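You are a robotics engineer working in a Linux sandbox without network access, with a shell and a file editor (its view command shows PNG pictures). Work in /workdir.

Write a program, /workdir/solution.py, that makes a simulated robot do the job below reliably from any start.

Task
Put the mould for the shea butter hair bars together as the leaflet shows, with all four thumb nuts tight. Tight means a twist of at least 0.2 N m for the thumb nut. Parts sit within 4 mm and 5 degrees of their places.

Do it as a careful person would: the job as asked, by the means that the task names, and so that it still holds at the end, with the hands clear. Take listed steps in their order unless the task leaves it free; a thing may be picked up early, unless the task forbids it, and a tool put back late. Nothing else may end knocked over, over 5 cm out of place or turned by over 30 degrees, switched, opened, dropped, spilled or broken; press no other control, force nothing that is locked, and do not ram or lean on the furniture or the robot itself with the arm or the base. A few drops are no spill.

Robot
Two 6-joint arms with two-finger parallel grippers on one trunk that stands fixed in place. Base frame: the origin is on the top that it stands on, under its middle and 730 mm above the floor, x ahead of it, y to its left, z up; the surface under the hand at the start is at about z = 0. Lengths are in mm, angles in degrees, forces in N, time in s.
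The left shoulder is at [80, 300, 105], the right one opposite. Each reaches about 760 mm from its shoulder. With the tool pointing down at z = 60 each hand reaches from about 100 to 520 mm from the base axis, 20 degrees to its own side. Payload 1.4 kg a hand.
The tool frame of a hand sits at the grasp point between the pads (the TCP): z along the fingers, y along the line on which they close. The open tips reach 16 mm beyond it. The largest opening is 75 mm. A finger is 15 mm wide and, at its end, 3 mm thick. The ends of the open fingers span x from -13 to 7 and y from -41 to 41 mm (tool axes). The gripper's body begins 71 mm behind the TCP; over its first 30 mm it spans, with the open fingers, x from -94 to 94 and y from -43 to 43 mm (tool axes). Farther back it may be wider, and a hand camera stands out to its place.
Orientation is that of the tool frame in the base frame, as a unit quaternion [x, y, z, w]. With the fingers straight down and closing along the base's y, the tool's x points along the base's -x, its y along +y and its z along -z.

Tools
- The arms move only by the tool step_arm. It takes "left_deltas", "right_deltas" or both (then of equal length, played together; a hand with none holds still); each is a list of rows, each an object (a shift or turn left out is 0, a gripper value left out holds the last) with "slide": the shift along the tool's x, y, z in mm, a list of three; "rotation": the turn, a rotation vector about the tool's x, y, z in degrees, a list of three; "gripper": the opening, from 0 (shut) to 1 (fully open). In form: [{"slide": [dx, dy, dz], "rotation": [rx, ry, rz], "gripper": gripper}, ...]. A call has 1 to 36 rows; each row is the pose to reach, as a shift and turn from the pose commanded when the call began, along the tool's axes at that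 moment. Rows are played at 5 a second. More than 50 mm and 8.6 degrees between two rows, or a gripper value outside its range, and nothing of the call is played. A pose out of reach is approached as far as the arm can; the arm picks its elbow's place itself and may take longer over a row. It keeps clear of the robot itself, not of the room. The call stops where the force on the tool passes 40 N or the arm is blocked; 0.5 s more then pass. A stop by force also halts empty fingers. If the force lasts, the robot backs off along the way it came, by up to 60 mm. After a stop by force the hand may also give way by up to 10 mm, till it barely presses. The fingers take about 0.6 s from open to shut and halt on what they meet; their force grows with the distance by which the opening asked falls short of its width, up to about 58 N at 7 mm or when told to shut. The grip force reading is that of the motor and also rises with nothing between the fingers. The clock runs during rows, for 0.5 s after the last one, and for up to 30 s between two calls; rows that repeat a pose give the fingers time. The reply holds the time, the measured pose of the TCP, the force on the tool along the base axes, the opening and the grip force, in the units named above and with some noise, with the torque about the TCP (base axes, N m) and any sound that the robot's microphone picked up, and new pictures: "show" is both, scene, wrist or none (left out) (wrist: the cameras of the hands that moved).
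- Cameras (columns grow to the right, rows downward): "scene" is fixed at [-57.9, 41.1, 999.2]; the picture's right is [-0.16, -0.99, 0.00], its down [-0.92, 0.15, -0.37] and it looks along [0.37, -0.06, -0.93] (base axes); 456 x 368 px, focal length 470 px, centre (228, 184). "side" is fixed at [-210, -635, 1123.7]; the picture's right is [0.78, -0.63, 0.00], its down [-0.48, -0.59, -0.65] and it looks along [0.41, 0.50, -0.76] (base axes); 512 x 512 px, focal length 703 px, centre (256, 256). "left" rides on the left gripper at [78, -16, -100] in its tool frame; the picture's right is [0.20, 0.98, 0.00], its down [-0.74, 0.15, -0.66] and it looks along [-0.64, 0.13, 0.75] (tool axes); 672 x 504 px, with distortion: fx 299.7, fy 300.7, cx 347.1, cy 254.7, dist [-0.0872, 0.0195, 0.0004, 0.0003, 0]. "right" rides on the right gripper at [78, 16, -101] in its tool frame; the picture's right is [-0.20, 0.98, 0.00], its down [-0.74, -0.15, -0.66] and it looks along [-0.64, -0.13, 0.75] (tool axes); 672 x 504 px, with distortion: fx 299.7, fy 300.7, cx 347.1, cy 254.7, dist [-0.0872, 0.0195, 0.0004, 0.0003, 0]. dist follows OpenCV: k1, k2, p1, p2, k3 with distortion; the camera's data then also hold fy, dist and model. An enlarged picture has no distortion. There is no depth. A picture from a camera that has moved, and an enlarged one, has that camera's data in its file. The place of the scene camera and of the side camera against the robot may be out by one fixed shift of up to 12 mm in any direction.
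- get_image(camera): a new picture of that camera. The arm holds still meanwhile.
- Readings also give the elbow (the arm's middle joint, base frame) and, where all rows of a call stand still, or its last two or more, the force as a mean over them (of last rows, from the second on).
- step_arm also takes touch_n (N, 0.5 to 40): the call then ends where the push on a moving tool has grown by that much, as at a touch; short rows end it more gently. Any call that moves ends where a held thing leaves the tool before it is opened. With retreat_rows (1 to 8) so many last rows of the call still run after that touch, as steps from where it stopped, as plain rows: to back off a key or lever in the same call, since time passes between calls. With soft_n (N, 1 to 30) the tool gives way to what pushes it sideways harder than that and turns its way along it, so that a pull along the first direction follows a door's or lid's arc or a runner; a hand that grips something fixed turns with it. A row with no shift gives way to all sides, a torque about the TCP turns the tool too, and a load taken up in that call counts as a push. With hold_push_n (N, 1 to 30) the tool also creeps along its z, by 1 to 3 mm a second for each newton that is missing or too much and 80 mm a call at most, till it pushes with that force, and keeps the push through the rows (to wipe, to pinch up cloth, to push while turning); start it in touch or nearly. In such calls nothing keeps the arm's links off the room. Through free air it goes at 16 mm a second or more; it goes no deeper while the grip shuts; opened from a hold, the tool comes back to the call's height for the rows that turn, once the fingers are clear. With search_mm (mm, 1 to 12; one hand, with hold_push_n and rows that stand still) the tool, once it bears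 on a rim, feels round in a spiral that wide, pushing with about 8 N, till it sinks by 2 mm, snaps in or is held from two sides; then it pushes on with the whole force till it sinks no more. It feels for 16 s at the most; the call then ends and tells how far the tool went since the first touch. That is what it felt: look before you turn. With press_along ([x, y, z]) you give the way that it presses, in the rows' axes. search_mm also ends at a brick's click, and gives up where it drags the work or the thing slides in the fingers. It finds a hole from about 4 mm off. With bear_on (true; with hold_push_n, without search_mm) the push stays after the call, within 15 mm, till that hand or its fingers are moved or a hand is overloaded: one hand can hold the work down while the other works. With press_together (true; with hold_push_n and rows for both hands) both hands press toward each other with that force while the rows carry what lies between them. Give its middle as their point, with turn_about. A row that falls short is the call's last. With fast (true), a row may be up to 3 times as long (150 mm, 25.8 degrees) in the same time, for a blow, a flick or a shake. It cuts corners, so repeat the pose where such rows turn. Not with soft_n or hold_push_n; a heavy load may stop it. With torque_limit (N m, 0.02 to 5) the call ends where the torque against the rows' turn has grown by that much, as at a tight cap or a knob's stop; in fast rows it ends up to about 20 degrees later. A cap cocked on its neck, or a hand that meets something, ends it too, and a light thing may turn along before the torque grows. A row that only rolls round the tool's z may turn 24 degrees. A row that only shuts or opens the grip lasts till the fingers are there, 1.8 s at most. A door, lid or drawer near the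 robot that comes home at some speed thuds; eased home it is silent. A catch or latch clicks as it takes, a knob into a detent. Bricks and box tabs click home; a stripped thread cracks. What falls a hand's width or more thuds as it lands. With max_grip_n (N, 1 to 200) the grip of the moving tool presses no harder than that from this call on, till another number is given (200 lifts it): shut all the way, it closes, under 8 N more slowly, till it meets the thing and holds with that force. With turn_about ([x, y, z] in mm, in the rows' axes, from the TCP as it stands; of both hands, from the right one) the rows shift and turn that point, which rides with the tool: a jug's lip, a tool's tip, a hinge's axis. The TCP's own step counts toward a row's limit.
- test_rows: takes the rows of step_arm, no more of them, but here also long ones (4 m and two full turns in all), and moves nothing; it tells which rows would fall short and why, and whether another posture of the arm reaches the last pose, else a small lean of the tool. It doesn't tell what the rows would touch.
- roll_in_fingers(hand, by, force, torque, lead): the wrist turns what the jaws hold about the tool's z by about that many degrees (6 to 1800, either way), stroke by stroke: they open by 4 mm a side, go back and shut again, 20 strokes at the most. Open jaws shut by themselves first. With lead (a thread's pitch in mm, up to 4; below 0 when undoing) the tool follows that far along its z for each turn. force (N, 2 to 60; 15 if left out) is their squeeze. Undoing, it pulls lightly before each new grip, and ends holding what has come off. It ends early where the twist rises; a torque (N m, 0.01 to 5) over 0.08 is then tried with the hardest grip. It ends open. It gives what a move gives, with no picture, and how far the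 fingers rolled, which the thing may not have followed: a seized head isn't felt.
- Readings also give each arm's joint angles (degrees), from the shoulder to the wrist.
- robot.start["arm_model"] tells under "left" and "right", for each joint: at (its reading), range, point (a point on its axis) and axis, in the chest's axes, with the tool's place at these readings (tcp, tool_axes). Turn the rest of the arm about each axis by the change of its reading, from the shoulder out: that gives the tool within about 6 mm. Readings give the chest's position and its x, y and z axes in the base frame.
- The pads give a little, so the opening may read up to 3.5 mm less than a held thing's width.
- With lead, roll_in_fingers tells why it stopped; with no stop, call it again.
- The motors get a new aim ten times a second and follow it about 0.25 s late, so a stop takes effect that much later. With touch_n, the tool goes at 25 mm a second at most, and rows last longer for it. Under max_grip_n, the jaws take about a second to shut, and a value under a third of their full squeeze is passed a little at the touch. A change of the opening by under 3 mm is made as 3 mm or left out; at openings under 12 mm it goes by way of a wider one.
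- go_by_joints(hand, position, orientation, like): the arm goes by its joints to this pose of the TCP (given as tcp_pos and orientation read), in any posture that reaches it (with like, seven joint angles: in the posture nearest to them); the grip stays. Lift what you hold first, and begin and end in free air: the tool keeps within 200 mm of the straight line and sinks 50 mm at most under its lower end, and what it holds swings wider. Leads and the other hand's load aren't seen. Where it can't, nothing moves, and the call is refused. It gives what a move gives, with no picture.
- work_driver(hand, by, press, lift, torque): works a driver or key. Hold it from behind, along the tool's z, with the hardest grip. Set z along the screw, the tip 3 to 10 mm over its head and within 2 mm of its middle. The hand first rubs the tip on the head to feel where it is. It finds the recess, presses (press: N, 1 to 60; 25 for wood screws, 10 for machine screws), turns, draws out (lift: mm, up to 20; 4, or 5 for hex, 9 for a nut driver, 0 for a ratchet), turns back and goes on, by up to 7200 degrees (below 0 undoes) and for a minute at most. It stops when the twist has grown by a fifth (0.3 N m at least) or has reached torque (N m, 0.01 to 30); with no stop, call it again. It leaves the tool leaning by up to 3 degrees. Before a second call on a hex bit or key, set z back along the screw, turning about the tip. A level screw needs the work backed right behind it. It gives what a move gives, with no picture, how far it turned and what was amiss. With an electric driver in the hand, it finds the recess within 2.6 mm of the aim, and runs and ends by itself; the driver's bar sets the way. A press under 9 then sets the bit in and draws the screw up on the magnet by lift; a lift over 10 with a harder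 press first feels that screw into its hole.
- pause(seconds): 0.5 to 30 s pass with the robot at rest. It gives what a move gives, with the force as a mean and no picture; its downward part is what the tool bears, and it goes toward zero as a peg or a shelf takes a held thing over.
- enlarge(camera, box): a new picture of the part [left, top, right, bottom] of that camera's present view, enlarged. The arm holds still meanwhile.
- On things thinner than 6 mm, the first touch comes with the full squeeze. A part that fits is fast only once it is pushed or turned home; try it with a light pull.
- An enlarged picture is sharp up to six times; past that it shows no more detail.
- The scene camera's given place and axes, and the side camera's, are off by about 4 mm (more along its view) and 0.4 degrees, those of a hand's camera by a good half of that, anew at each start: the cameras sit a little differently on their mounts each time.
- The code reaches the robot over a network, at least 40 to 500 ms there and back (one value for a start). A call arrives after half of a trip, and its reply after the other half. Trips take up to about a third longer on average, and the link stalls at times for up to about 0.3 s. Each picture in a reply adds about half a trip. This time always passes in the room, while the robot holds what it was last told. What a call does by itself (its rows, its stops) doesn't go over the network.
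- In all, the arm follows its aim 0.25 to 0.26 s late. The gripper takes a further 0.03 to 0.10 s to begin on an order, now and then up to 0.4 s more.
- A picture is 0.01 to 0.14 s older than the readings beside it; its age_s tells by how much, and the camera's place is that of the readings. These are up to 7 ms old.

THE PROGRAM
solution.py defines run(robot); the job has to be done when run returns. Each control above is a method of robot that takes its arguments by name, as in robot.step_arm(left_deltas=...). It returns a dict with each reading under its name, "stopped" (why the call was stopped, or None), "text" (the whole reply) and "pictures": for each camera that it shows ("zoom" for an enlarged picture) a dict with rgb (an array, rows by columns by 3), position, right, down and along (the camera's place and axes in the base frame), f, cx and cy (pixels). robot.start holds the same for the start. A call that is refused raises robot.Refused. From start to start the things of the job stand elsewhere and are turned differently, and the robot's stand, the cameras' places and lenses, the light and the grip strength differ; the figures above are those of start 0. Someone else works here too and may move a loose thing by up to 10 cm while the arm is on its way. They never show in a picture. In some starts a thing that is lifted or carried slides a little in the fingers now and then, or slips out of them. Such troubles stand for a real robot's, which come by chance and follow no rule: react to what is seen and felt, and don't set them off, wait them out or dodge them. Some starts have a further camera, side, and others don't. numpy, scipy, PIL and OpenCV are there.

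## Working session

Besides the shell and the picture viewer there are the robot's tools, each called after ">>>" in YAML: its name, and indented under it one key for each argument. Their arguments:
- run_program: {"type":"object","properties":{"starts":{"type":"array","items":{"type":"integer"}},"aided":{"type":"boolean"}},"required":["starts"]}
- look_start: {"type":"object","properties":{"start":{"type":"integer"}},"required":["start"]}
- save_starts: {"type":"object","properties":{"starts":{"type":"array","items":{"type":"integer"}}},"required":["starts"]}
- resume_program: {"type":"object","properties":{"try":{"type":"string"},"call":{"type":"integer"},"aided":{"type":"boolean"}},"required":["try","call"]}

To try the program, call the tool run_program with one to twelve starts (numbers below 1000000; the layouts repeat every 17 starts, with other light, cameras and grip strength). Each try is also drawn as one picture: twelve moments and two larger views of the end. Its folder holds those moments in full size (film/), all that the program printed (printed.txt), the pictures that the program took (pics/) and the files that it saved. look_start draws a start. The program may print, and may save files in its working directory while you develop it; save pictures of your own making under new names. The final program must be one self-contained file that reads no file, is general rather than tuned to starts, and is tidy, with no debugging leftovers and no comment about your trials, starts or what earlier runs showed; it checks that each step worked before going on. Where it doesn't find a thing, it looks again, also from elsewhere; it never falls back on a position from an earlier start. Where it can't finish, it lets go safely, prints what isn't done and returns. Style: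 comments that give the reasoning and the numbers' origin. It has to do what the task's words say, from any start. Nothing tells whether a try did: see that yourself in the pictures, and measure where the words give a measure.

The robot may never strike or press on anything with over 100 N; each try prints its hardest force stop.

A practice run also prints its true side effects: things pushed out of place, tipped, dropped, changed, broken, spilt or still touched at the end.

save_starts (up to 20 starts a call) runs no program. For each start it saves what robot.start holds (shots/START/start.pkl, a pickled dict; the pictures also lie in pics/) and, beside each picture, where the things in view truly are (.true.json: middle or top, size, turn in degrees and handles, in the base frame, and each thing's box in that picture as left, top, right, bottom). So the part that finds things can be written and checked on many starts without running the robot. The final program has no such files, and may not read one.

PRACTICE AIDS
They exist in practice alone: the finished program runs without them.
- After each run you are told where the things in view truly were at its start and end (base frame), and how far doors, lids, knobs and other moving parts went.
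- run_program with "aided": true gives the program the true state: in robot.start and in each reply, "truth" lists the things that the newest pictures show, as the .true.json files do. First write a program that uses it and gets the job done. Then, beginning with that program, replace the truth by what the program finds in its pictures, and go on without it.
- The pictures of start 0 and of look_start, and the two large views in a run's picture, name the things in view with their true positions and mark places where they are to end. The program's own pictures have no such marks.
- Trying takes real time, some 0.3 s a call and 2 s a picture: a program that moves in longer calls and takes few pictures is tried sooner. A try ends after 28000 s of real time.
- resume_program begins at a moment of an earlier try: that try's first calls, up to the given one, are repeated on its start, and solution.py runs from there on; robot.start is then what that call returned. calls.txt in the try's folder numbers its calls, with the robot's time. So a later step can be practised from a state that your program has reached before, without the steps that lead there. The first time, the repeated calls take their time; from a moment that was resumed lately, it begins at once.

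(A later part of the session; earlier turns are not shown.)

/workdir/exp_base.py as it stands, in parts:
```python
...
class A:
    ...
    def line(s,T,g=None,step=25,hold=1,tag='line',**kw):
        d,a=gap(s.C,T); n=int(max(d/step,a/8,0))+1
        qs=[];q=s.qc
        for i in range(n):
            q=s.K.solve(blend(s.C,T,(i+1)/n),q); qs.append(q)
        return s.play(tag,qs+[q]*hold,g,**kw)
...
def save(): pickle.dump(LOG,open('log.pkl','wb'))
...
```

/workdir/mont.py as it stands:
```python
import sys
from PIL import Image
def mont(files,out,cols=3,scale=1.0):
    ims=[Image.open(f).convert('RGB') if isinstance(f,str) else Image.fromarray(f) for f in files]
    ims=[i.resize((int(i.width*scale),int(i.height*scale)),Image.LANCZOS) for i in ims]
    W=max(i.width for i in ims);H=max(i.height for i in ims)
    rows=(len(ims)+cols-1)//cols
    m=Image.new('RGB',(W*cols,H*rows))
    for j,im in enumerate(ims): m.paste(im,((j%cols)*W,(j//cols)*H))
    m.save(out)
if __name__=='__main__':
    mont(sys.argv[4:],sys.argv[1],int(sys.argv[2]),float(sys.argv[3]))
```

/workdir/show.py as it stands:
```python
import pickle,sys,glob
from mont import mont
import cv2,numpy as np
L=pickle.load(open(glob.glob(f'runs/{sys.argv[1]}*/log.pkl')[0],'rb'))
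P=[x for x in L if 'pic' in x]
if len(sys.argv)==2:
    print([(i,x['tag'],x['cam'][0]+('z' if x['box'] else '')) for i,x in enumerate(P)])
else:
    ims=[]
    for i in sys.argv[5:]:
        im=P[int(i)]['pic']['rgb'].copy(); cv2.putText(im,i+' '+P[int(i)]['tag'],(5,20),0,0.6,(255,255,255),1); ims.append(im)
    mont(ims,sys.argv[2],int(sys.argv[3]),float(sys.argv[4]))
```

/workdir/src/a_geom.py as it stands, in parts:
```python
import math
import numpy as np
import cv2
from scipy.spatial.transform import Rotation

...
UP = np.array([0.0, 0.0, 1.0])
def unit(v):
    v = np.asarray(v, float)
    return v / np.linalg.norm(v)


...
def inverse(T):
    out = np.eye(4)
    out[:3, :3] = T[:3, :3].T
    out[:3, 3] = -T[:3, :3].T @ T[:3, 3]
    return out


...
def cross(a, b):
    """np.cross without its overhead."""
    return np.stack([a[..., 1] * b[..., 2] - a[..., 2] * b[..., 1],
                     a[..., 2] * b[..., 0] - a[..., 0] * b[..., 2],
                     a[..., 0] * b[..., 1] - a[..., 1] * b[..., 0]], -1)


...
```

View /workdir/v/a.png

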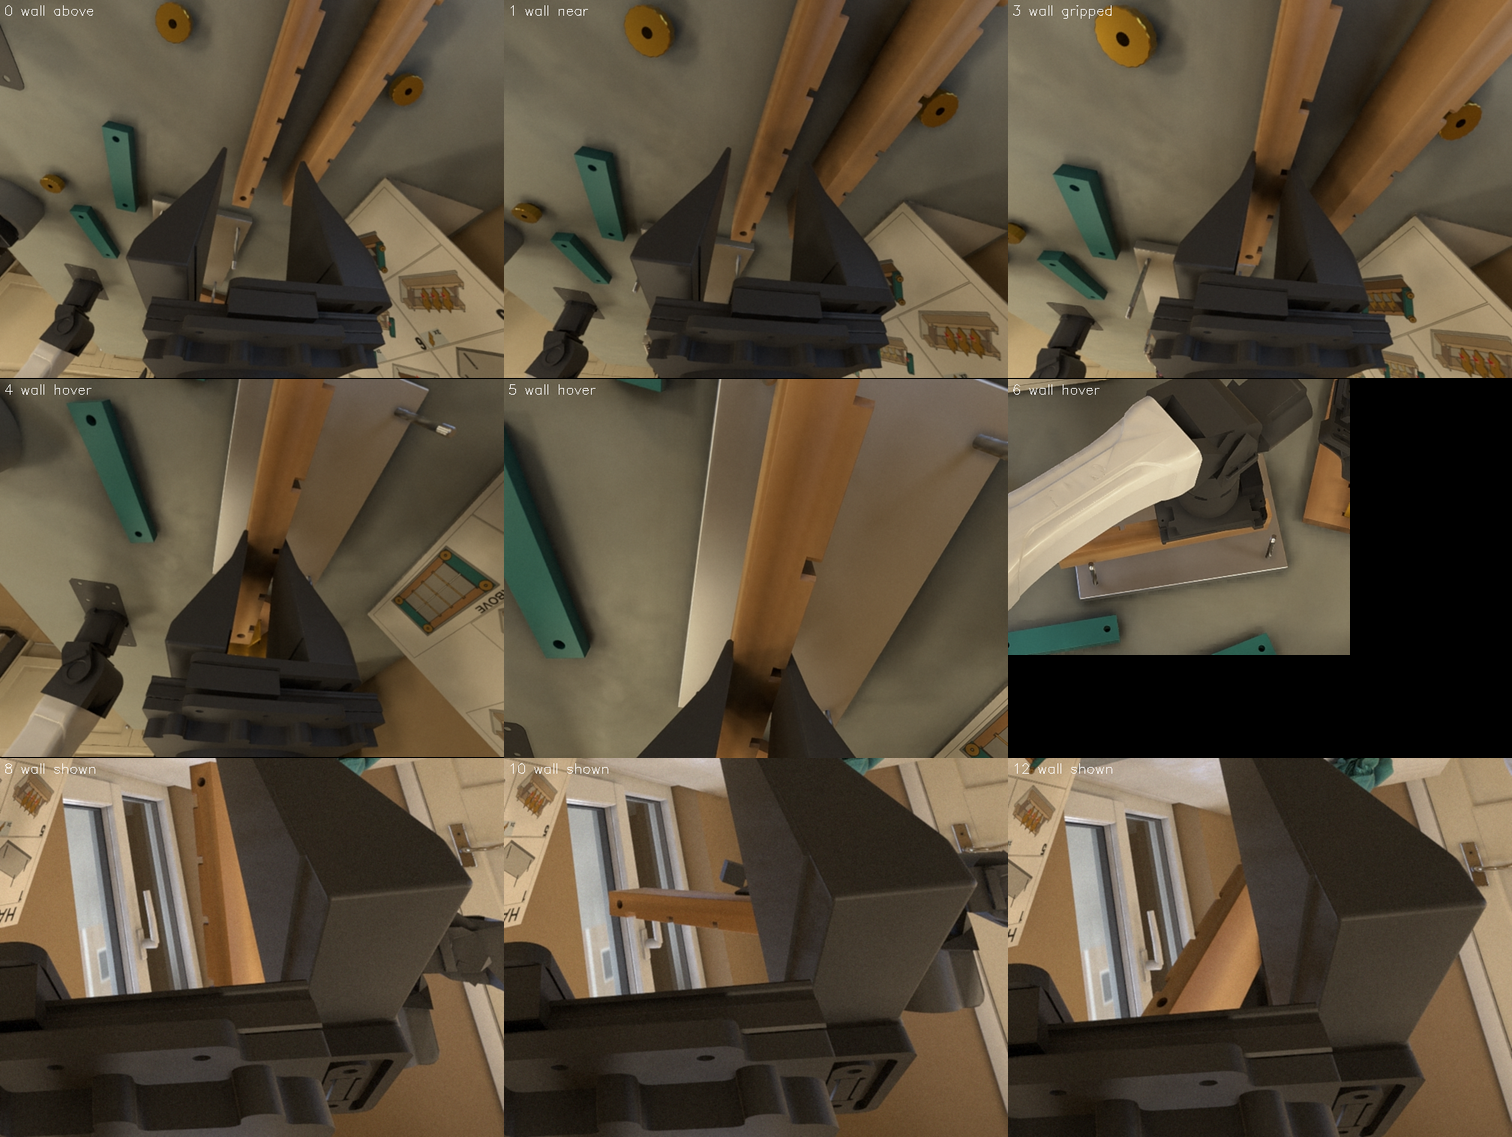

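```bash
cd /workdir; python3 show.py 006 v/a.png 3 0.75 14 16 17 25 27 29 38 40 41 42 45 47
```

```text
(no output)
```

View /workdir/v/a.png

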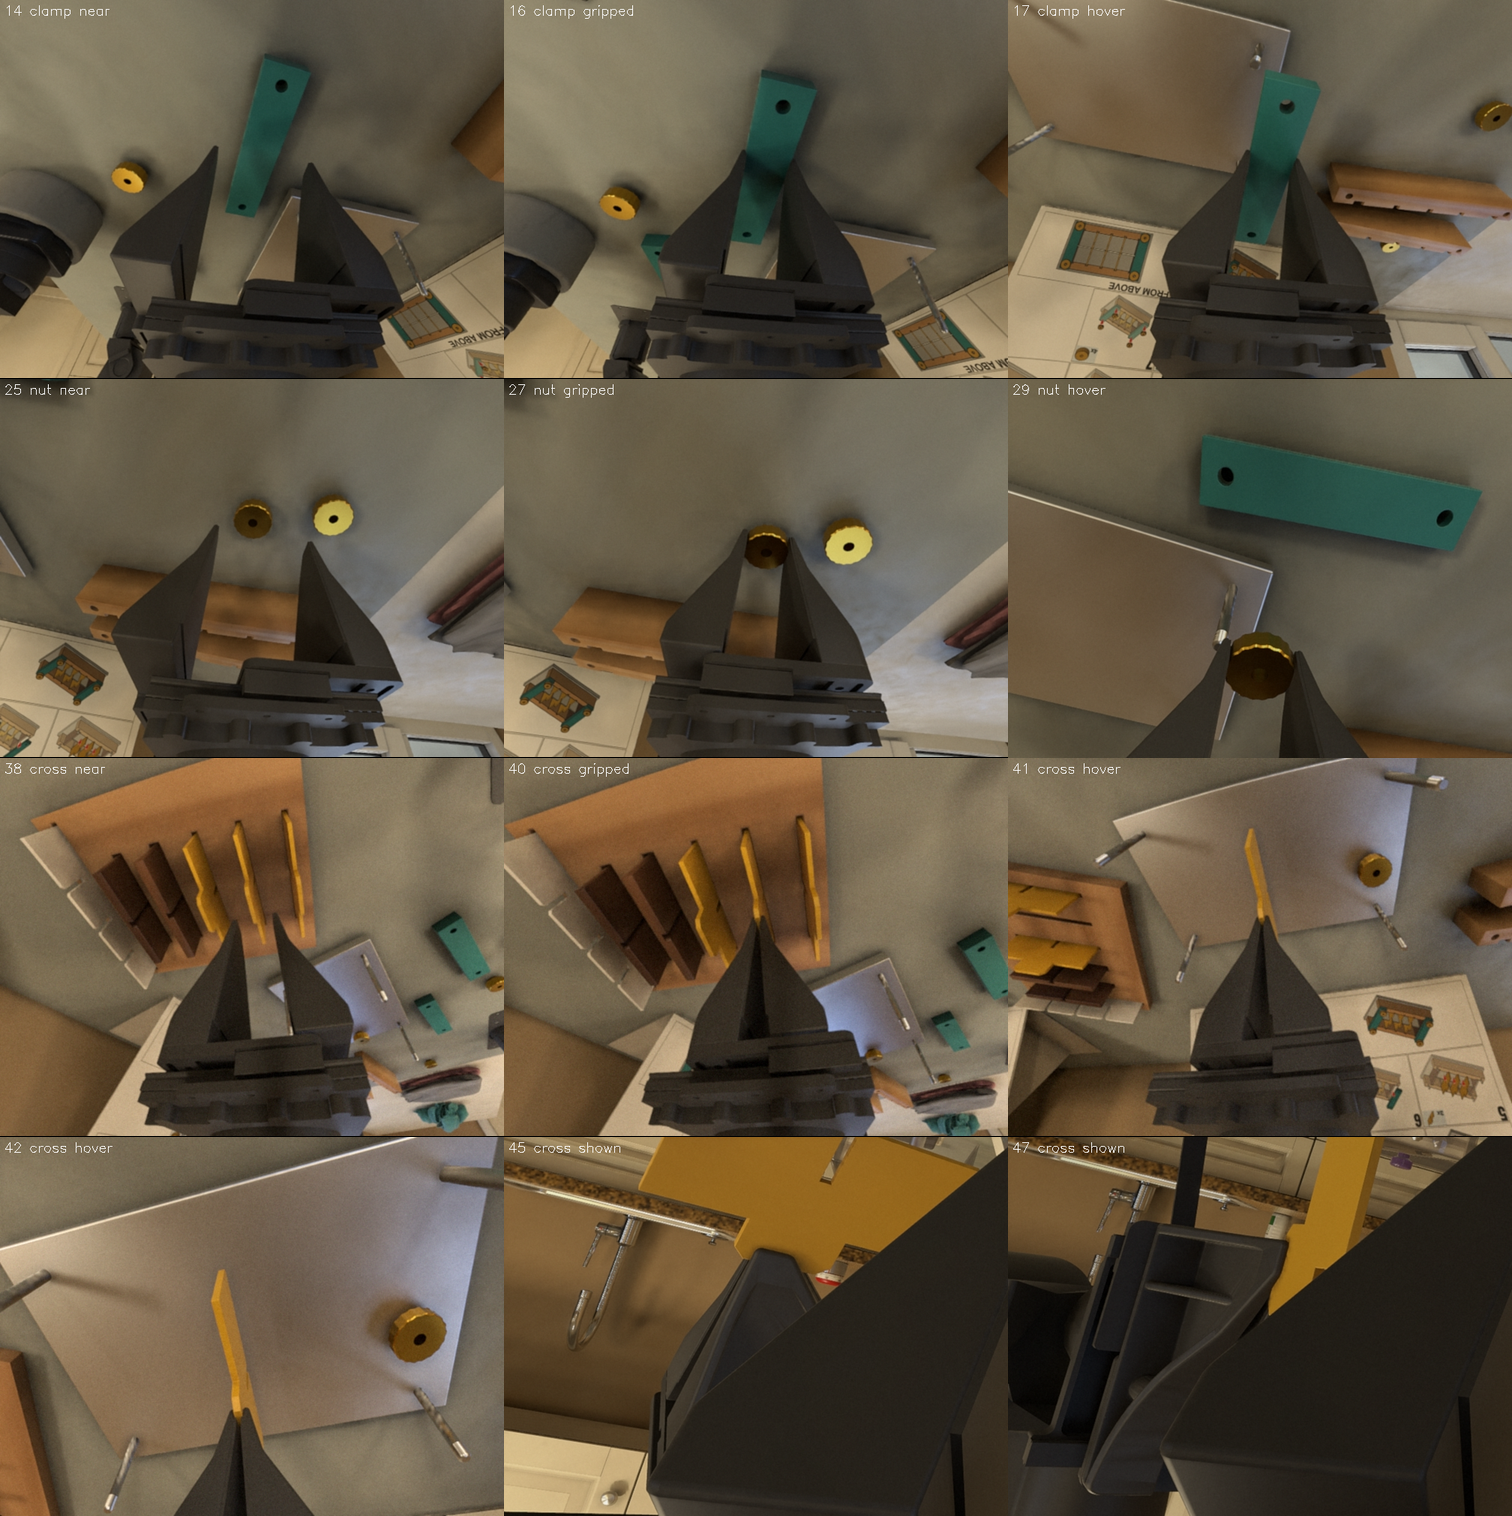

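View /workdir/runs/006_start0/film.png

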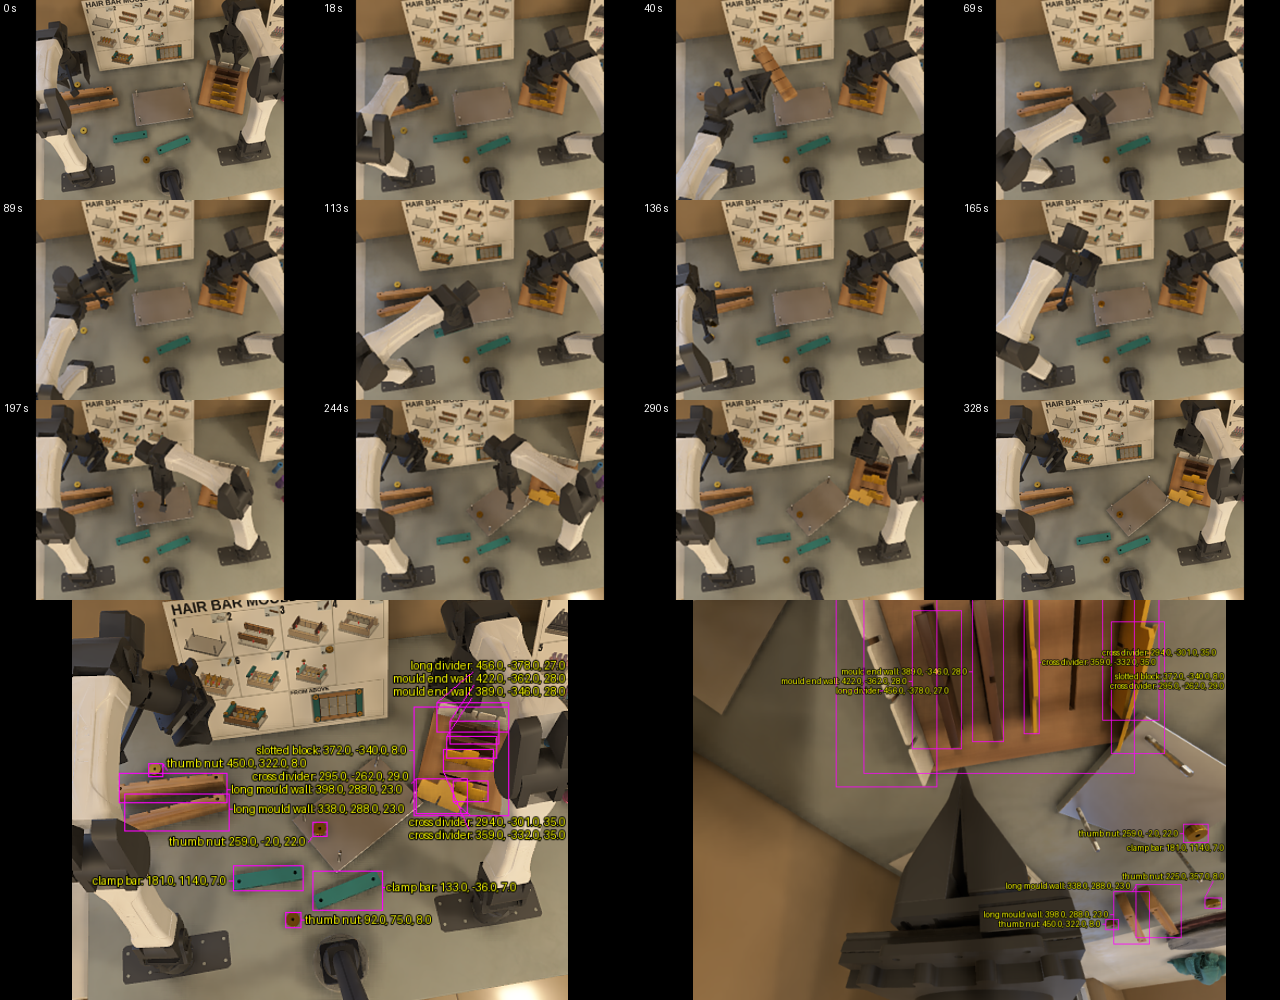

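```bash
cd /workdir; cat > m1.py <<'E'
import json,numpy as np
np.set_printoptions(precision=1,suppress=True)
def cam(f): return {k:np.array(v) if isinstance(v,list) else v for k,v in json.load(open(f)).items()}
def ray(c,u,v): 
    d=c['along']+c['right']*(u-c['cx'])/c['f']+c['down']*(v-c['cy'])/c['f']; return c['position'],d/np.linalg.norm(d)
def bp(c,u,v,z):
    o,d=ray(c,u,v); return o+d*(z-o[2])/d[2]
P='runs/002_start0/pics/'
c=cam(P+'009_zoom.json')
f=lambda u,v:((u-1094)/1.2,(v-883)/1.2)
C=np.array([bp(c,*f(*p),14) for p in [(1126,1019),(1547,958),(1598,1196),(1157,1267)]]);print(C,np.linalg.norm(C-np.roll(C,1,0),axis=1))
S=np.array([bp(c,*f(*p),14) for p in [(1164,1040),(1521,988),(1561,1176),(1187,1233)]]);print(S,np.linalg.norm(S-np.roll(S,1,0),axis=1))
s=cam(P+'015_zoom.json')
for b,t in [((587,738),(582,661)),((747,640),(747,561)),((820,980),(822,906))]:
    B=bp(s,b[0]-512,b[1]-512,14); o,d=ray(s,t[0]-512,t[1]-512); k=((B-o)[:2]@d[:2])/(d[:2]@d[:2]); print(B,o+k*d)
s=cam(P+'017_zoom.json')
for p in [(103,155),(339,368),(74,153),(105,134),(374,378),(342,392)]: print(bp(s,*p,45))
E
python3 m1.py; python3 show.py 006 v/a.png 2 1 44 45; python3 - <<'E'
from PIL import Image
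a=Image.open('/workdir/runs/002_start0/pics/019_zoom.png').crop((90,150,580,490)).resize((1470,1020),Image.BICUBIC); a.save('/workdir/v/b.png')
E
```

```text
[[ 378.9   87.4   14. ]
 [ 378.4 -145.3   14. ]
 [ 239.4 -144.5   14. ]
 [ 237.9   88.2   14. ]] [141.  232.7 139.  232.8]
[[ 363.4   68.6   14. ]
 [ 363.  -127.7   14. ]
 [ 253.3 -127.6   14. ]
 [ 253.6   70.6   14. ]] [109.8 196.4 109.6 198.2]
[252.7  79.   14. ] [253.2  78.7  80.1]
[363.2  78.   14. ] [363.3  77.9  81. ]
[ 252.4 -117.7   14. ] [ 252.2 -117.5   80.8]
[343.1 369.4  45. ]
[348.2 173.8  45. ]
[332.3 380.1  45. ]
[352.8 381.8  45. ]
[357.4 158.   45. ]
[339.9 160.5  45. ]
```

View /workdir/v/a.png

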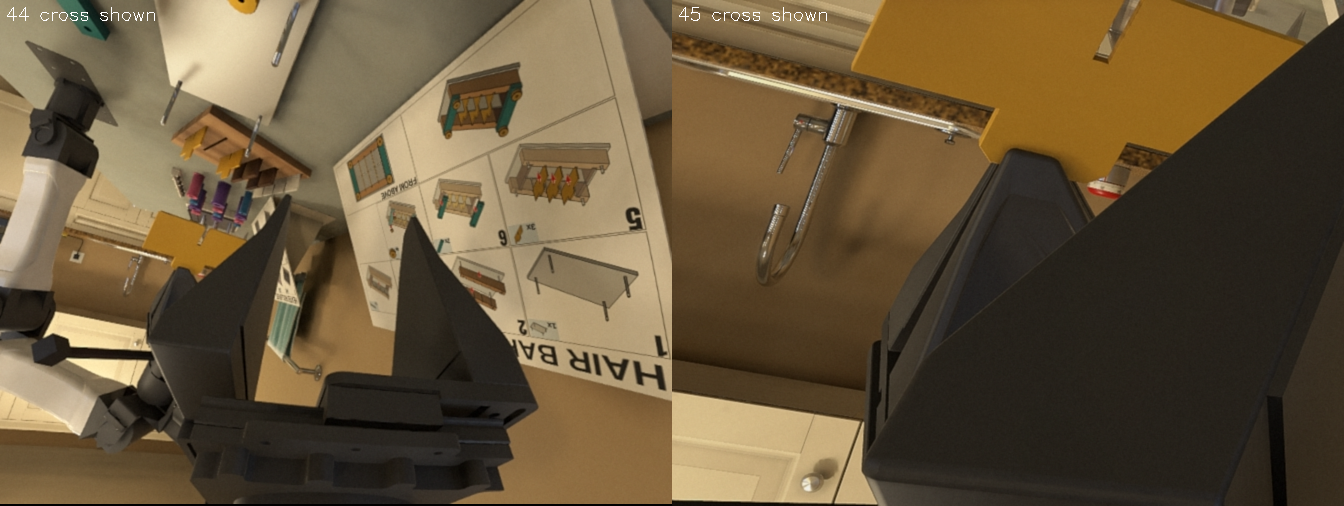

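```bash
cd /workdir; cat > src/b_shapes.py <<'E'


# ----------------------------------------------------------------------------------------------
# The shapes of the things. Each has its origin in the middle of its underside, x along its length.
# ----------------------------------------------------------------------------------------------
def box_planes(low, high):
    """A box as the planes [normal, offset] that bound it: inside, normal . p <= offset."""
    return np.c_[np.vstack([np.eye(3), -np.eye(3)]), np.r_[high, -np.array(low, float)]]


def post_planes(x, y, radius, z0, z1):
    a = np.radians(np.arange(0, 360, 36.0))
    sides = np.c_[np.cos(a), np.sin(a), 0 * a, radius + x * np.cos(a) + y * np.sin(a)]
    return np.vstack([sides, [0, 0, 1, z1], [0, 0, -1, -z0]])


def hull_planes(corners):
    planes = np.unique(np.round(ConvexHull(corners).equations, 6), axis=0)
    return planes * [1, 1, 1, -1]


class Shape:
    """What a camera can see of a thing (edges, rims, posts, coloured spots) and what it hides (solids)."""

    def __init__(self, colour, size):
        self.colour, self.size = colour, np.array(size, float)
        self.edges = []    # start, end, and the outward normals of the two faces that meet there
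        self.rims = []     # level circles: x, y, z, radius, and +1 for a post's rim or -1 for a hole's
        self.posts = []    # upright cylinders: x, y, radius, foot, top
        self.solids = []
        self.spots = []    # points on the faces, with their normals

    def extrude(self, outline, axis, low, high):
        """Adds a prism's edges. The outline runs anticlockwise in (x, y) for axis z, in (x, z) for axis y."""
        u, v, w = np.eye(3)[[0, 1, 2] if axis == "z" else [0, 2, 1]]
        corners = [a * u + b * v for a, b in outline]
        ways = [unit(b - a) for a, b in zip(corners, corners[1:] + corners[:1])]
        normals = [(d @ v) * u - (d @ u) * v for d in ways]
        for i, (a, b) in enumerate(zip(corners, corners[1:] + corners[:1])):
            self.edges += [(a + low * w, b + low * w, normals[i], -w), (a + high * w, b + high * w, normals[i], w)]
            if ways[i - 1] @ normals[i] > 0.5:    # a hollow corner, or a slight one, shows no edge
                self.edges.append((a + low * w, a + high * w, normals[i - 1], normals[i]))

    def box(self, low, high, spot_gap=9.0):
        """Adds a solid box with spots on its faces."""
        self.solids.append(box_planes(low, high))
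        grid = [np.linspace(a, b, 2 * max(1, int((b - a) / spot_gap)) + 1)[1::2] for a, b in zip(low, high)]
        for axis in range(3):
            for side, at in ((-1, low[axis]), (1, high[axis])):
                face = [[at] if i == axis else grid[i] for i in range(3)]
                self.spots += [(p, side * np.eye(3)[axis]) for p in itertools.product(*face)]

    def done(self):
        self.edges = np.array(self.edges, float).reshape(-1, 4, 3)
        self.spots = np.array(self.spots, float).reshape(-1, 2, 3)
        most = max(len(s) for s in self.solids)
        self.solids = np.array([np.vstack([s] + [s[:1]] * (most - len(s))) for s in self.solids])
        half = self.size / 2
        self.corners = np.array(list(itertools.product((-1, 1), (-1, 1), (0, 2)))) * half
        return self


def rectangle(length, width):
    return [(-length / 2, -width / 2), (length / 2, -width / 2), (length / 2, width / 2), (-length / 2, width / 2)]


def grooved_wall(colour, size, grooves, depth, holes=()):
    """A wall with upright grooves (middle, width) in its face at -y, and holes (x, y, radius) through it."""
    shape = Shape(colour, size)
    length, thick, high = size
    outline = rectangle(length, thick)
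    notches = [p for x, w in grooves for p in ((x - w / 2, -thick / 2), (x - w / 2, depth - thick / 2),
                                               (x + w / 2, depth - thick / 2), (x + w / 2, -thick / 2))]
    shape.extrude(outline[:1] + notches + outline[1:], "z", 0, high)
    shape.box((-length / 2, depth - thick / 2, 0), (length / 2, thick / 2, high))
    ends = [-length / 2] + [x + s * w / 2 for x, w in grooves for s in (-1, 1)] + [length / 2]
    for a, b in zip(ends[::2], ends[1::2]):
        shape.box((a, -thick / 2, 0), (b, depth - thick / 2, high))
    shape.rims = [(x, y, high, radius, -1) for x, y, radius in holes]
    return shape.done()


def slab(colour, size, holes=()):
    shape = Shape(colour, size)
    shape.extrude(rectangle(*size[:2]), "z", 0, size[2])
    shape.box((-size[0] / 2, -size[1] / 2, 0), (size[0] / 2, size[1] / 2, size[2]), max(7.0, size[1] / 10))
    shape.rims = [(x, y, size[2], radius, -1) for x, y, radius in holes]
    return shape


def sheet(colour, size, outline, boxes):
    """An upright sheet with this outline in (x, z), filled by boxes (x0, x1, z0, z1)."""
    shape = Shape(colour, size)
    shape.extrude(outline, "y", -size[1] / 2, size[1] / 2)
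    for x0, x1, z0, z1 in boxes:
        shape.box((x0, -size[1] / 2, z0), (x1, size[1] / 2, z1))
    return shape.done()


def make_shapes(D):
    S = {}
    studs = [(sx * D["stud_x"], sy * D["stud_y"]) for sx in (-1, 1) for sy in (-1, 1)]
    base = slab("steel", (D["base_l"], D["base_w"], D["base_t"]))
    for x, y in studs:
        base.posts.append((x, y, D["stud_r"], D["base_t"], D["stud_top"]))
        base.rims.append((x, y, D["stud_top"], D["tip_r"], 1))
        base.solids.append(post_planes(x, y, D["stud_r"], D["base_t"], D["stud_top"]))
    base.size[2] = D["stud_top"]
    S["base"] = base.done()
    g, w, e, we = D["cell"], D["thin_groove"], D["end_x"], D["wide_groove"]
    S["wall"] = grooved_wall("wood", (D["wall_l"], D["wall_t"], D["wall_h"]), [(-e, we), (-g, w), (0, w), (g, w), (e, we)], D["groove_depth"],
                             [(s * D["hole_x"], D["hole_y"], D["hole_r"]) for s in (-1, 1)])
    S["end"] = grooved_wall("brown", (D["end_l"], D["end_t"], D["end_h"]), [(0, D["end_groove"])], D["end_depth"])
    a, h, s, d, c = D["long_l"] / 2, D["long_h"], D["long_slot"] / 2, D["long_cut"], D["long_ch"]
    top = [p for x in (g, 0, -g) for p in ((x + s + c, h), (x + s, h - c), (x + s, d), (x - s, d), (x - s, h - c), (x - s - c, h))]
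    S["long"] = sheet("white", (2 * a, D["long_t"], h), [(-a, 0), (a, 0), (a, h)] + top + [(-a, h)],
                      [(-a, a, 0, d), (-a, -g - s, d, h), (-g + s, -s, d, h), (s, g - s, d, h), (g + s, a, d, h)])
    a, h, s, d, c, t, H, k = D["cross_l"] / 2, D["cross_h"], D["cross_slot"] / 2, D["cross_cut"], D["cross_ch"], D["tab"] / 2, D["tab_top"], D["tab_ch"]
    half = [(s, d), (s, c), (s + c, 0), (a, 0), (a, h), (t, h), (t, H - k), (t - k, H)]
    S["cross"] = sheet("yellow", (2 * a, D["cross_t"], H), half + [(-x, z) for x, z in half[::-1]],
                       [(-a, -s, 0, d), (s, a, 0, d), (-a, a, d, h), (-t, t, h, H - k / 2)])
    S["bar"] = slab("teal", (D["bar_l"], D["bar_w"], D["bar_h"]), [(s * D["bar_x"], D["bar_y"], D["bar_r"]) for s in (-1, 1)]).done()
    S["block"] = slab("wood", (D["block_l"], D["block_w"], D["block_h"])).done()
    r, h = D["nut_r"], D["nut_h"]
    nut = Shape("brass", (2 * r, 2 * r, h))
    nut.posts, nut.solids = [(0, 0, r, 0, h)], [post_planes(0, 0, r - 0.3, 0, h)]
    nut.rims = [(0, 0, h, r, 1), (0, 0, 0, r, 1), (0, 0, h, D["nut_hole"], -1)]
    for a in np.radians(np.arange(0, 360, 20)):
        out = np.array([math.cos(a), math.sin(a), 0])
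        nut.spots += [(6.5 * out + h * UP, UP), (10.5 * out + h * UP, UP), (r * out + h / 2 * UP, out)]
    S["nut"] = nut.done()
    return S


DIMS = dict(stud_x=98, stud_y=55, base_l=232, base_w=140, base_t=14, stud_r=3, tip_r=3, stud_top=80,
            cell=40, thin_groove=4.4, end_x=84, wide_groove=9.4, groove_depth=4, wall_l=222, wall_t=20, wall_h=45,
            hole_x=98, hole_y=0, hole_r=4, end_l=96, end_t=8, end_h=45, end_groove=4.4, end_depth=4,
            long_l=166, long_h=44, long_t=3, long_slot=4.4, long_cut=22, long_ch=2,
            cross_l=96, cross_h=44, cross_t=3, cross_slot=4.4, cross_cut=22, cross_ch=2, tab=32, tab_top=60, tab_ch=3,
            bar_l=134, bar_w=28, bar_h=14, bar_x=55, bar_y=0, bar_r=4, block_l=212, block_w=184, block_h=16,
            nut_r=13.1, nut_h=15, nut_hole=3)
SHAPES = make_shapes(DIMS)
E
sed -i 's/^import math$/import itertools\nimport math/; s/^from scipy.spatial.transform import Rotation/from scipy.spatial import ConvexHull\nfrom scipy.spatial.transform import Rotation/' src/a_geom.py
python3 - <<'E'
import pickle,glob,cv2,numpy as np
L=pickle.load(open(glob.glob('/workdir/runs/006*/log.pkl')[0],'rb'))
P=[x for x in L if 'pic' in x]
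s=pickle.load(open('/workdir/shots/0/start.pkl','rb'))
ims=[s['pictures']['left']['rgb'],P[3]['pic']['rgb']]
out=[]
for im in ims:
    im=np.clip(im[170:504,90:600].astype(float)*2.2,0,255).astype(np.uint8); im=cv2.resize(im,None,fx=2.5,fy=2.5,interpolation=cv2.INTER_CUBIC)
    for x in range(100,600,50): cv2.line(im,(int((x-90)*2.5),0),(int((x-90)*2.5),10),(255,0,0)); cv2.putText(im,str(x),(int((x-90)*2.5),22),0,.4,(255,0,0))
    for y in range(200,504,50): cv2.line(im,(0,int((y-170)*2.5)),(10,int((y-170)*2.5)),(255,0,0)); cv2.putText(im,str(y),(12,int((y-170)*2.5)),0,.4,(255,0,0))
    out.append(im)
cv2.imwrite('/workdir/v/a.png',np.vstack(out)[:,:,::-1])
E
```

```text
(no output)
```

View /workdir/v/a.png

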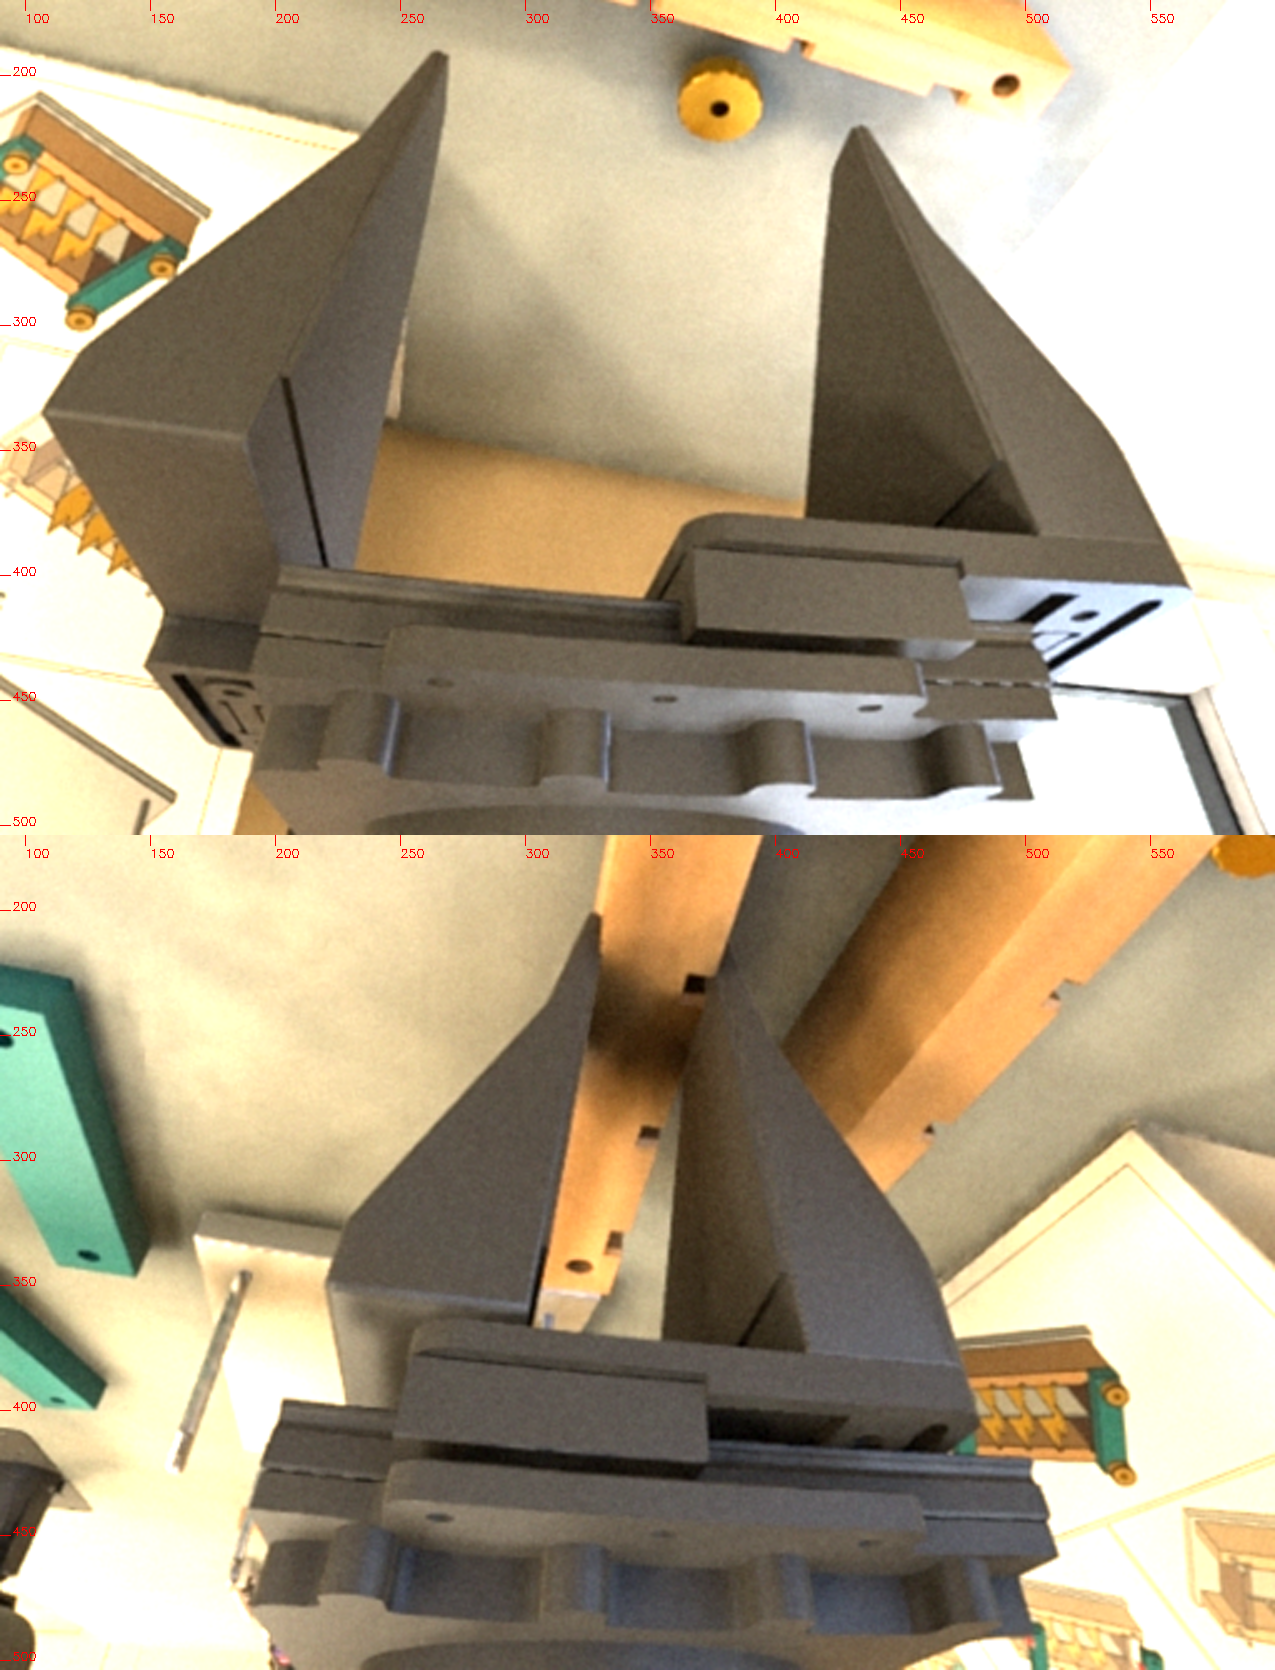

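```bash
cd /workdir; cat > m2.py <<'E'
exec(open('src/a_geom.py').read()); exec(open('exp_base.py').read())
s=pickle.load(open('shots/0/start.pkl','rb'))
for h in('left','right'):
    p=s['pictures'][h]; C=np.eye(4); C[:3,:3]=np.c_[p['right'],p['down'],p['along']]; C[:3,3]=p['position']
    M=inverse(P(s,h))@C; print(h,np.round(M,4).tolist())
    if h=='left': ML=M;pl=p
Km=np.array([[pl['f'],0,pl['cx']],[0,pl['fy'],pl['cy']],[0,0,1]])
def ray(u,v):
    x=cv2.undistortPoints(np.array([[[u/2.5+90,v/2.5+170]]],float),Km,pl['dist'])[0,0]; return unit(ML[:3,:3]@np.r_[x,1])
o=ML[:3,3]
def tri(a,b,side):
    # finger frame: y measured from the inner face
    o1=o-[0,side*37.5,0];o2=o-[0,side*10,0];d1,d2=ray(*a),ray(*b)
    t=np.linalg.lstsq(np.c_[d1,-d2],o2-o1,rcond=None)[0]; return (o1+t[0]*d1+o2+t[1]*d2)/2
for a,b in [((447,55),(600,80)),((432,52),(590,78)),((358,137),(548,170)),((80,350),(348,380)),((43,412),(327,447)),((245,435),(530,470))]: print('-',tri(a,b,-1))
for a,b in [((860,127),(725,112)),((940,237),(790,205)),((1118,448),(925,415)),((1190,585),(978,570)),((1003,460),(783,438)),((690,520),(415,490))]: print('+',tri(a,b,1))
def plane(a,y):
    d=ray(*a); return o+d*(y-o[1])/d[1]
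for a in [(447,55),(445,150),(410,300),(357,565),(285,377),(245,435),(280,565)]: print('in-',plane(a,-37.5))
for a in [(855,127),(832,175),(807,517),(1003,460),(1037,535)]: print('in+',plane(a,37.5))
E
python3 m2.py
```

```text
left [[0.2018, -0.7385, -0.6434, 77.7894], [0.9794, 0.153, 0.1314, -16.0508], [0.0014, -0.6567, 0.7541, -100.7218], [0.0, 0.0, 0.0, 1.0]]
right [[-0.2021, -0.7393, -0.6424, 78.5344], [0.9794, -0.1524, -0.1328, 16.4099], [0.0003, -0.6561, 0.7548, -101.7024], [0.0, 0.0, 0.0, 1.0]]
- [ 6.74  0.5  16.67]
- [ 8.86 -1.48 13.28]
- [  9.31  -6.17 -14.21]
- [  8.8  -23.45 -54.54]
- [  7.89 -23.54 -61.71]
- [  9.71  -3.46 -62.33]
+ [ 3.55  5.28 20.5 ]
+ [ 3.87 13.67 -7.57]
+ [  9.54  22.29 -50.77]
+ [  7.22  24.9  -67.68]
+ [  9.51   3.84 -55.06]
+ [  7.48 -34.23 -64.63]
in- [  4.92 -37.5   19.41]
in- [-18.6  -37.5   21.76]
in- [-30.25 -37.5   -8.78]
in- [-51.03 -37.5  -48.84]
in- [ 15.59 -37.5  -59.25]
in- [ 19.15 -37.5  -67.7 ]
in- [ -4.85 -37.5  -68.37]
in+ [ 9.53 37.5  12.06]
in+ [-2.08 37.5  12.33]
in+ [-39.33  37.5  -38.12]
in+ [ 14.09  37.5  -58.09]
in+ [ 14.94  37.5  -67.11]
```

```bash
cd /workdir; cat > src/c_sight.py <<'E'


# ----------------------------------------------------------------------------------------------
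# Seeing: the shapes' edges are laid over a picture and pulled onto the edges found there.
# ----------------------------------------------------------------------------------------------
def blocked(eye, points, solids):
    """Which points lie behind one of these convex solids, as seen from eye (all in one frame)."""
    normals, offsets = solids[..., :3].reshape(-1, 3), solids[..., 3].ravel()
    room = (offsets - normals @ eye).astype(np.float32)
    rate = ((points - eye) @ normals.T).astype(np.float32)
    rate[np.abs(rate) < 1e-6] = 1e-6
    at = room / rate
    dims = (len(points),) + solids.shape[:2]
    enter = np.where(rate < 0, at, 0).reshape(dims).max(2)
    leave = np.where(rate > 0, at, 1).reshape(dims).min(2)
    return (enter < np.minimum(leave, 1)).any(1)


class View:
    """One picture with its lens. camera is the frame that it was taken from."""

    def __init__(self, picture, camera):
        self.camera = camera
        self.rgb = picture["rgb"]
        self.height, self.width = self.rgb.shape[:2]
        self.focal = np.array([picture["f"], picture.get("fy", picture["f"])])
        self.centre = np.array([picture["cx"], picture["cy"]]) - PIXEL_SHIFT
        self.dist = np.array(picture.get("dist", np.zeros(5)), float)
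        self.smooth = cv2.GaussianBlur(self.rgb.astype(np.float32), (0, 0), 0.7)

    def project(self, points):
        """Pixels of points given in the camera's frame."""
        xy = points[..., :2] / np.maximum(points[..., 2:], 1.0)
        if self.dist.any():
            k1, k2, p1, p2, k3 = self.dist
            x, y = xy[..., 0], xy[..., 1]
            r2 = x * x + y * y
            scale = 1 + r2 * (k1 + r2 * (k2 + r2 * k3))
            xy = np.stack([x * scale + 2 * p1 * x * y + p2 * (r2 + 2 * x * x),
                           y * scale + p1 * (r2 + 2 * y * y) + 2 * p2 * x * y], -1)
        return xy * self.focal + self.centre

    def lens(self, points):
        """How the pixel (2) moves with each point (3) of the camera's frame."""
        at = self.project(points)
        return np.stack([(self.project(points + 0.01 * e) - at) / 0.01 for e in np.eye(3)], -1)

    def shows(self, points, margin=4):
        u = self.project(points)
        return (points[:, 2] > 20) & (u > margin).all(1) & (u < [self.width - 1 - margin, self.height - 1 - margin]).all(1)

    def read(self, image, pixels):
        """The image at these pixels (rows x columns x 2)."""
        return cv2.remap(image, pixels.astype(np.float32), None, cv2.INTER_LINEAR, borderMode=cv2.BORDER_REPLICATE)


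def outline_points(shape, eye, focal):
    """Points on those edges of a shape that face the eye (in the shape's frame): place, way, outward
    normal, whether the edge is part of the outline, and a number for each edge."""
    out = []
    if len(shape.edges):
        a, b, n1, n2 = shape.edges.transpose(1, 0, 2)
        sight = eye - (a + b) / 2
        far = np.linalg.norm(sight, axis=1)
        facing = np.c_[(sight * n1).sum(1), (sight * n2).sum(1)] / far[:, None]
        pixels = focal * np.linalg.norm(cross(b - a, sight), axis=1) / far ** 2
        # A face seen almost edge-on has its two edges too close together to tell apart.
        keep = (facing.max(1) > 0.07) & ((facing.min(1) > 0.07) | (facing.min(1) < 0)) & (pixels > 4)
        counts = np.where(keep, np.clip(pixels / POINT_GAP, 1, 60), 0).astype(int)
        which = np.repeat(np.arange(len(a)), counts)
        share = (np.arange(len(which)) - np.repeat(np.cumsum(counts) - counts, counts) + 0.5) / counts[which]
        way = (b - a)[which]
        out.append((a[which] + share[:, None] * way, way / np.linalg.norm(way, axis=1)[:, None],
                    (n1 + n2)[which], facing.min(1)[which] < 0, which))
    number = len(shape.edges)
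    for x, y, z, radius, kind in shape.rims:
        sight = eye - (x, y, z)
        around = 2 * math.pi * radius * focal / np.linalg.norm(sight)
        a = np.linspace(0, 2 * math.pi, int(np.clip(around / 3.5, 8, 48)), endpoint=False)
        outward = np.c_[np.cos(a), np.sin(a), 0 * a]
        side_seen, foot = outward @ sight > radius, z == 0
        keep = side_seen if foot else np.full(len(a), sight[2] > 0)
        keep = keep & (around > 12)
        out.append((((x, y, z) + radius * outward)[keep], np.c_[-np.sin(a), np.cos(a), 0 * a][keep],
                    (kind * outward + (-UP if foot else UP))[keep], ((kind < 0) | foot | ~side_seen)[keep],
                    (number + np.arange(len(a)) * 4 // len(a))[keep]))
        number += 4
    for x, y, radius, foot, top in shape.posts:
        sight = eye - (x, y, (foot + top) / 2)
        level = max(np.linalg.norm(sight[:2]), 1e-6)
        count = int(min(40, focal * (top - foot) * level / (sight @ sight) / POINT_GAP))
        for side in (-1, 1):
            if count and level > 2 * radius:
                a = math.atan2(sight[1], sight[0]) + side * math.acos(radius / level)
                outward = np.array([math.cos(a), math.sin(a), 0])
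                heights = foot + (top - foot) * (np.arange(count) + 0.5) / count
                out.append(((x, y, 0) + radius * outward + heights[:, None] * UP, np.tile(UP, (count, 1)),
                            np.tile(outward, (count, 1)), np.ones(count, bool), np.full(count, number)))
            number += 1
    return [np.concatenate(part) for part in zip(*out)]


PIXEL_SHIFT = 0.5
POINT_GAP = 6.0
E
cat > devlib.py <<'E'
import pickle,glob,json,sys,time
import numpy as np, cv2
np.set_printoptions(precision=2,suppress=True,linewidth=200)
def load(run):
    return pickle.load(open(glob.glob(f'/workdir/runs/{run}*/log.pkl')[0],'rb'))
def truth(i):
    th={}
    for f in glob.glob(f'/workdir/shots/{i}/pics/*.true.json'):
        for t in json.load(open(f))['things']: th[(t['name'],tuple(t['centre']))]=t
    return list(th.values())
KIND={'long mould wall':'wall','mould end wall':'end','clamp bar':'bar','long divider':'long','cross divider':'cross','thumb nut':'nut','slotted block':'block','mould base':'base','leaflet':'leaflet'}
E
python3 - <<'E'
import sys; sys.path.insert(0,'/workdir')
from devlib import *
L=load('006')
seen={}
for x in L:
    for t in (x.get('truth') or []):
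        if t['name'] not in seen: seen[t['name']]=t
for k,v in seen.items(): print(v)
E
```

```text
{'name': 'long mould wall', 'centre': [338.0, 268.0, 23.0], 'size': [222.0, 20.0, 45.0], 'yaw': 92.0, 'tilt': 0, 'foot_top_z': [0.0, 45.0]}
{'name': 'mould end wall', 'centre': [361.0, -300.0, 28.0], 'size': [96.0, 8.0, 45.0], 'yaw': -114.0, 'tilt': 0, 'foot_top_z': [5.0, 50.0]}
{'name': 'clamp bar', 'centre': [133.0, -36.0, 7.0], 'size': [134.0, 28.0, 14.0], 'yaw': 103.0, 'tilt': 0, 'foot_top_z': [0.0, 14.0]}
{'name': 'long divider', 'centre': [427.0, -329.0, 27.0], 'size': [166.0, 3.0, 44.0], 'yaw': -114.0, 'tilt': 0, 'foot_top_z': [5.0, 49.0]}
{'name': 'cross divider', 'centre': [262.0, -256.0, 35.0], 'size': [96.0, 3.0, 60.0], 'yaw': -114.0, 'tilt': 0, 'foot_top_z': [5.0, 65.0]}
{'name': 'thumb nut', 'centre': [92.0, 75.0, 8.0], 'size': [27.0, 27.0, 15.0], 'yaw': -82.0, 'tilt': 0, 'foot_top_z': [0.0, 15.0]}
{'name': 'slotted block', 'centre': [345.0, -293.0, 8.0], 'size': [212.0, 184.0, 16.0], 'yaw': -24.0, 'tilt': 0, 'foot_top_z': [0.0, 16.0]}
{'name': 'mould base', 'centre': [301.0, -20.0, 40.0], 'size': [234.0, 142.0, 80.0], 'yaw': -90.0, 'tilt': 0, 'foot_top_z': [0.0, 80.0]}
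{'name': 'large hair roller', 'centre': [319.0, -531.0, 31.0], 'size': [36.0, 34.0, 62.0], 'yaw': -180.0, 'tilt': 0, 'foot_top_z': [0.0, 62.0]}
{'name': 'leaflet', 'centre': [599.0, 15.0, 133.0], 'size': [420.0, 193.0, 265.0], 'yaw': -91.0, 'tilt': 0, 'foot_top_z': [0.0, 265.0]}
{'name': 'small hair roller', 'centre': [385.0, -531.0, 31.0], 'size': [23.0, 22.0, 62.0], 'yaw': -180.0, 'tilt': 0, 'foot_top_z': [0.0, 62.0]}
```

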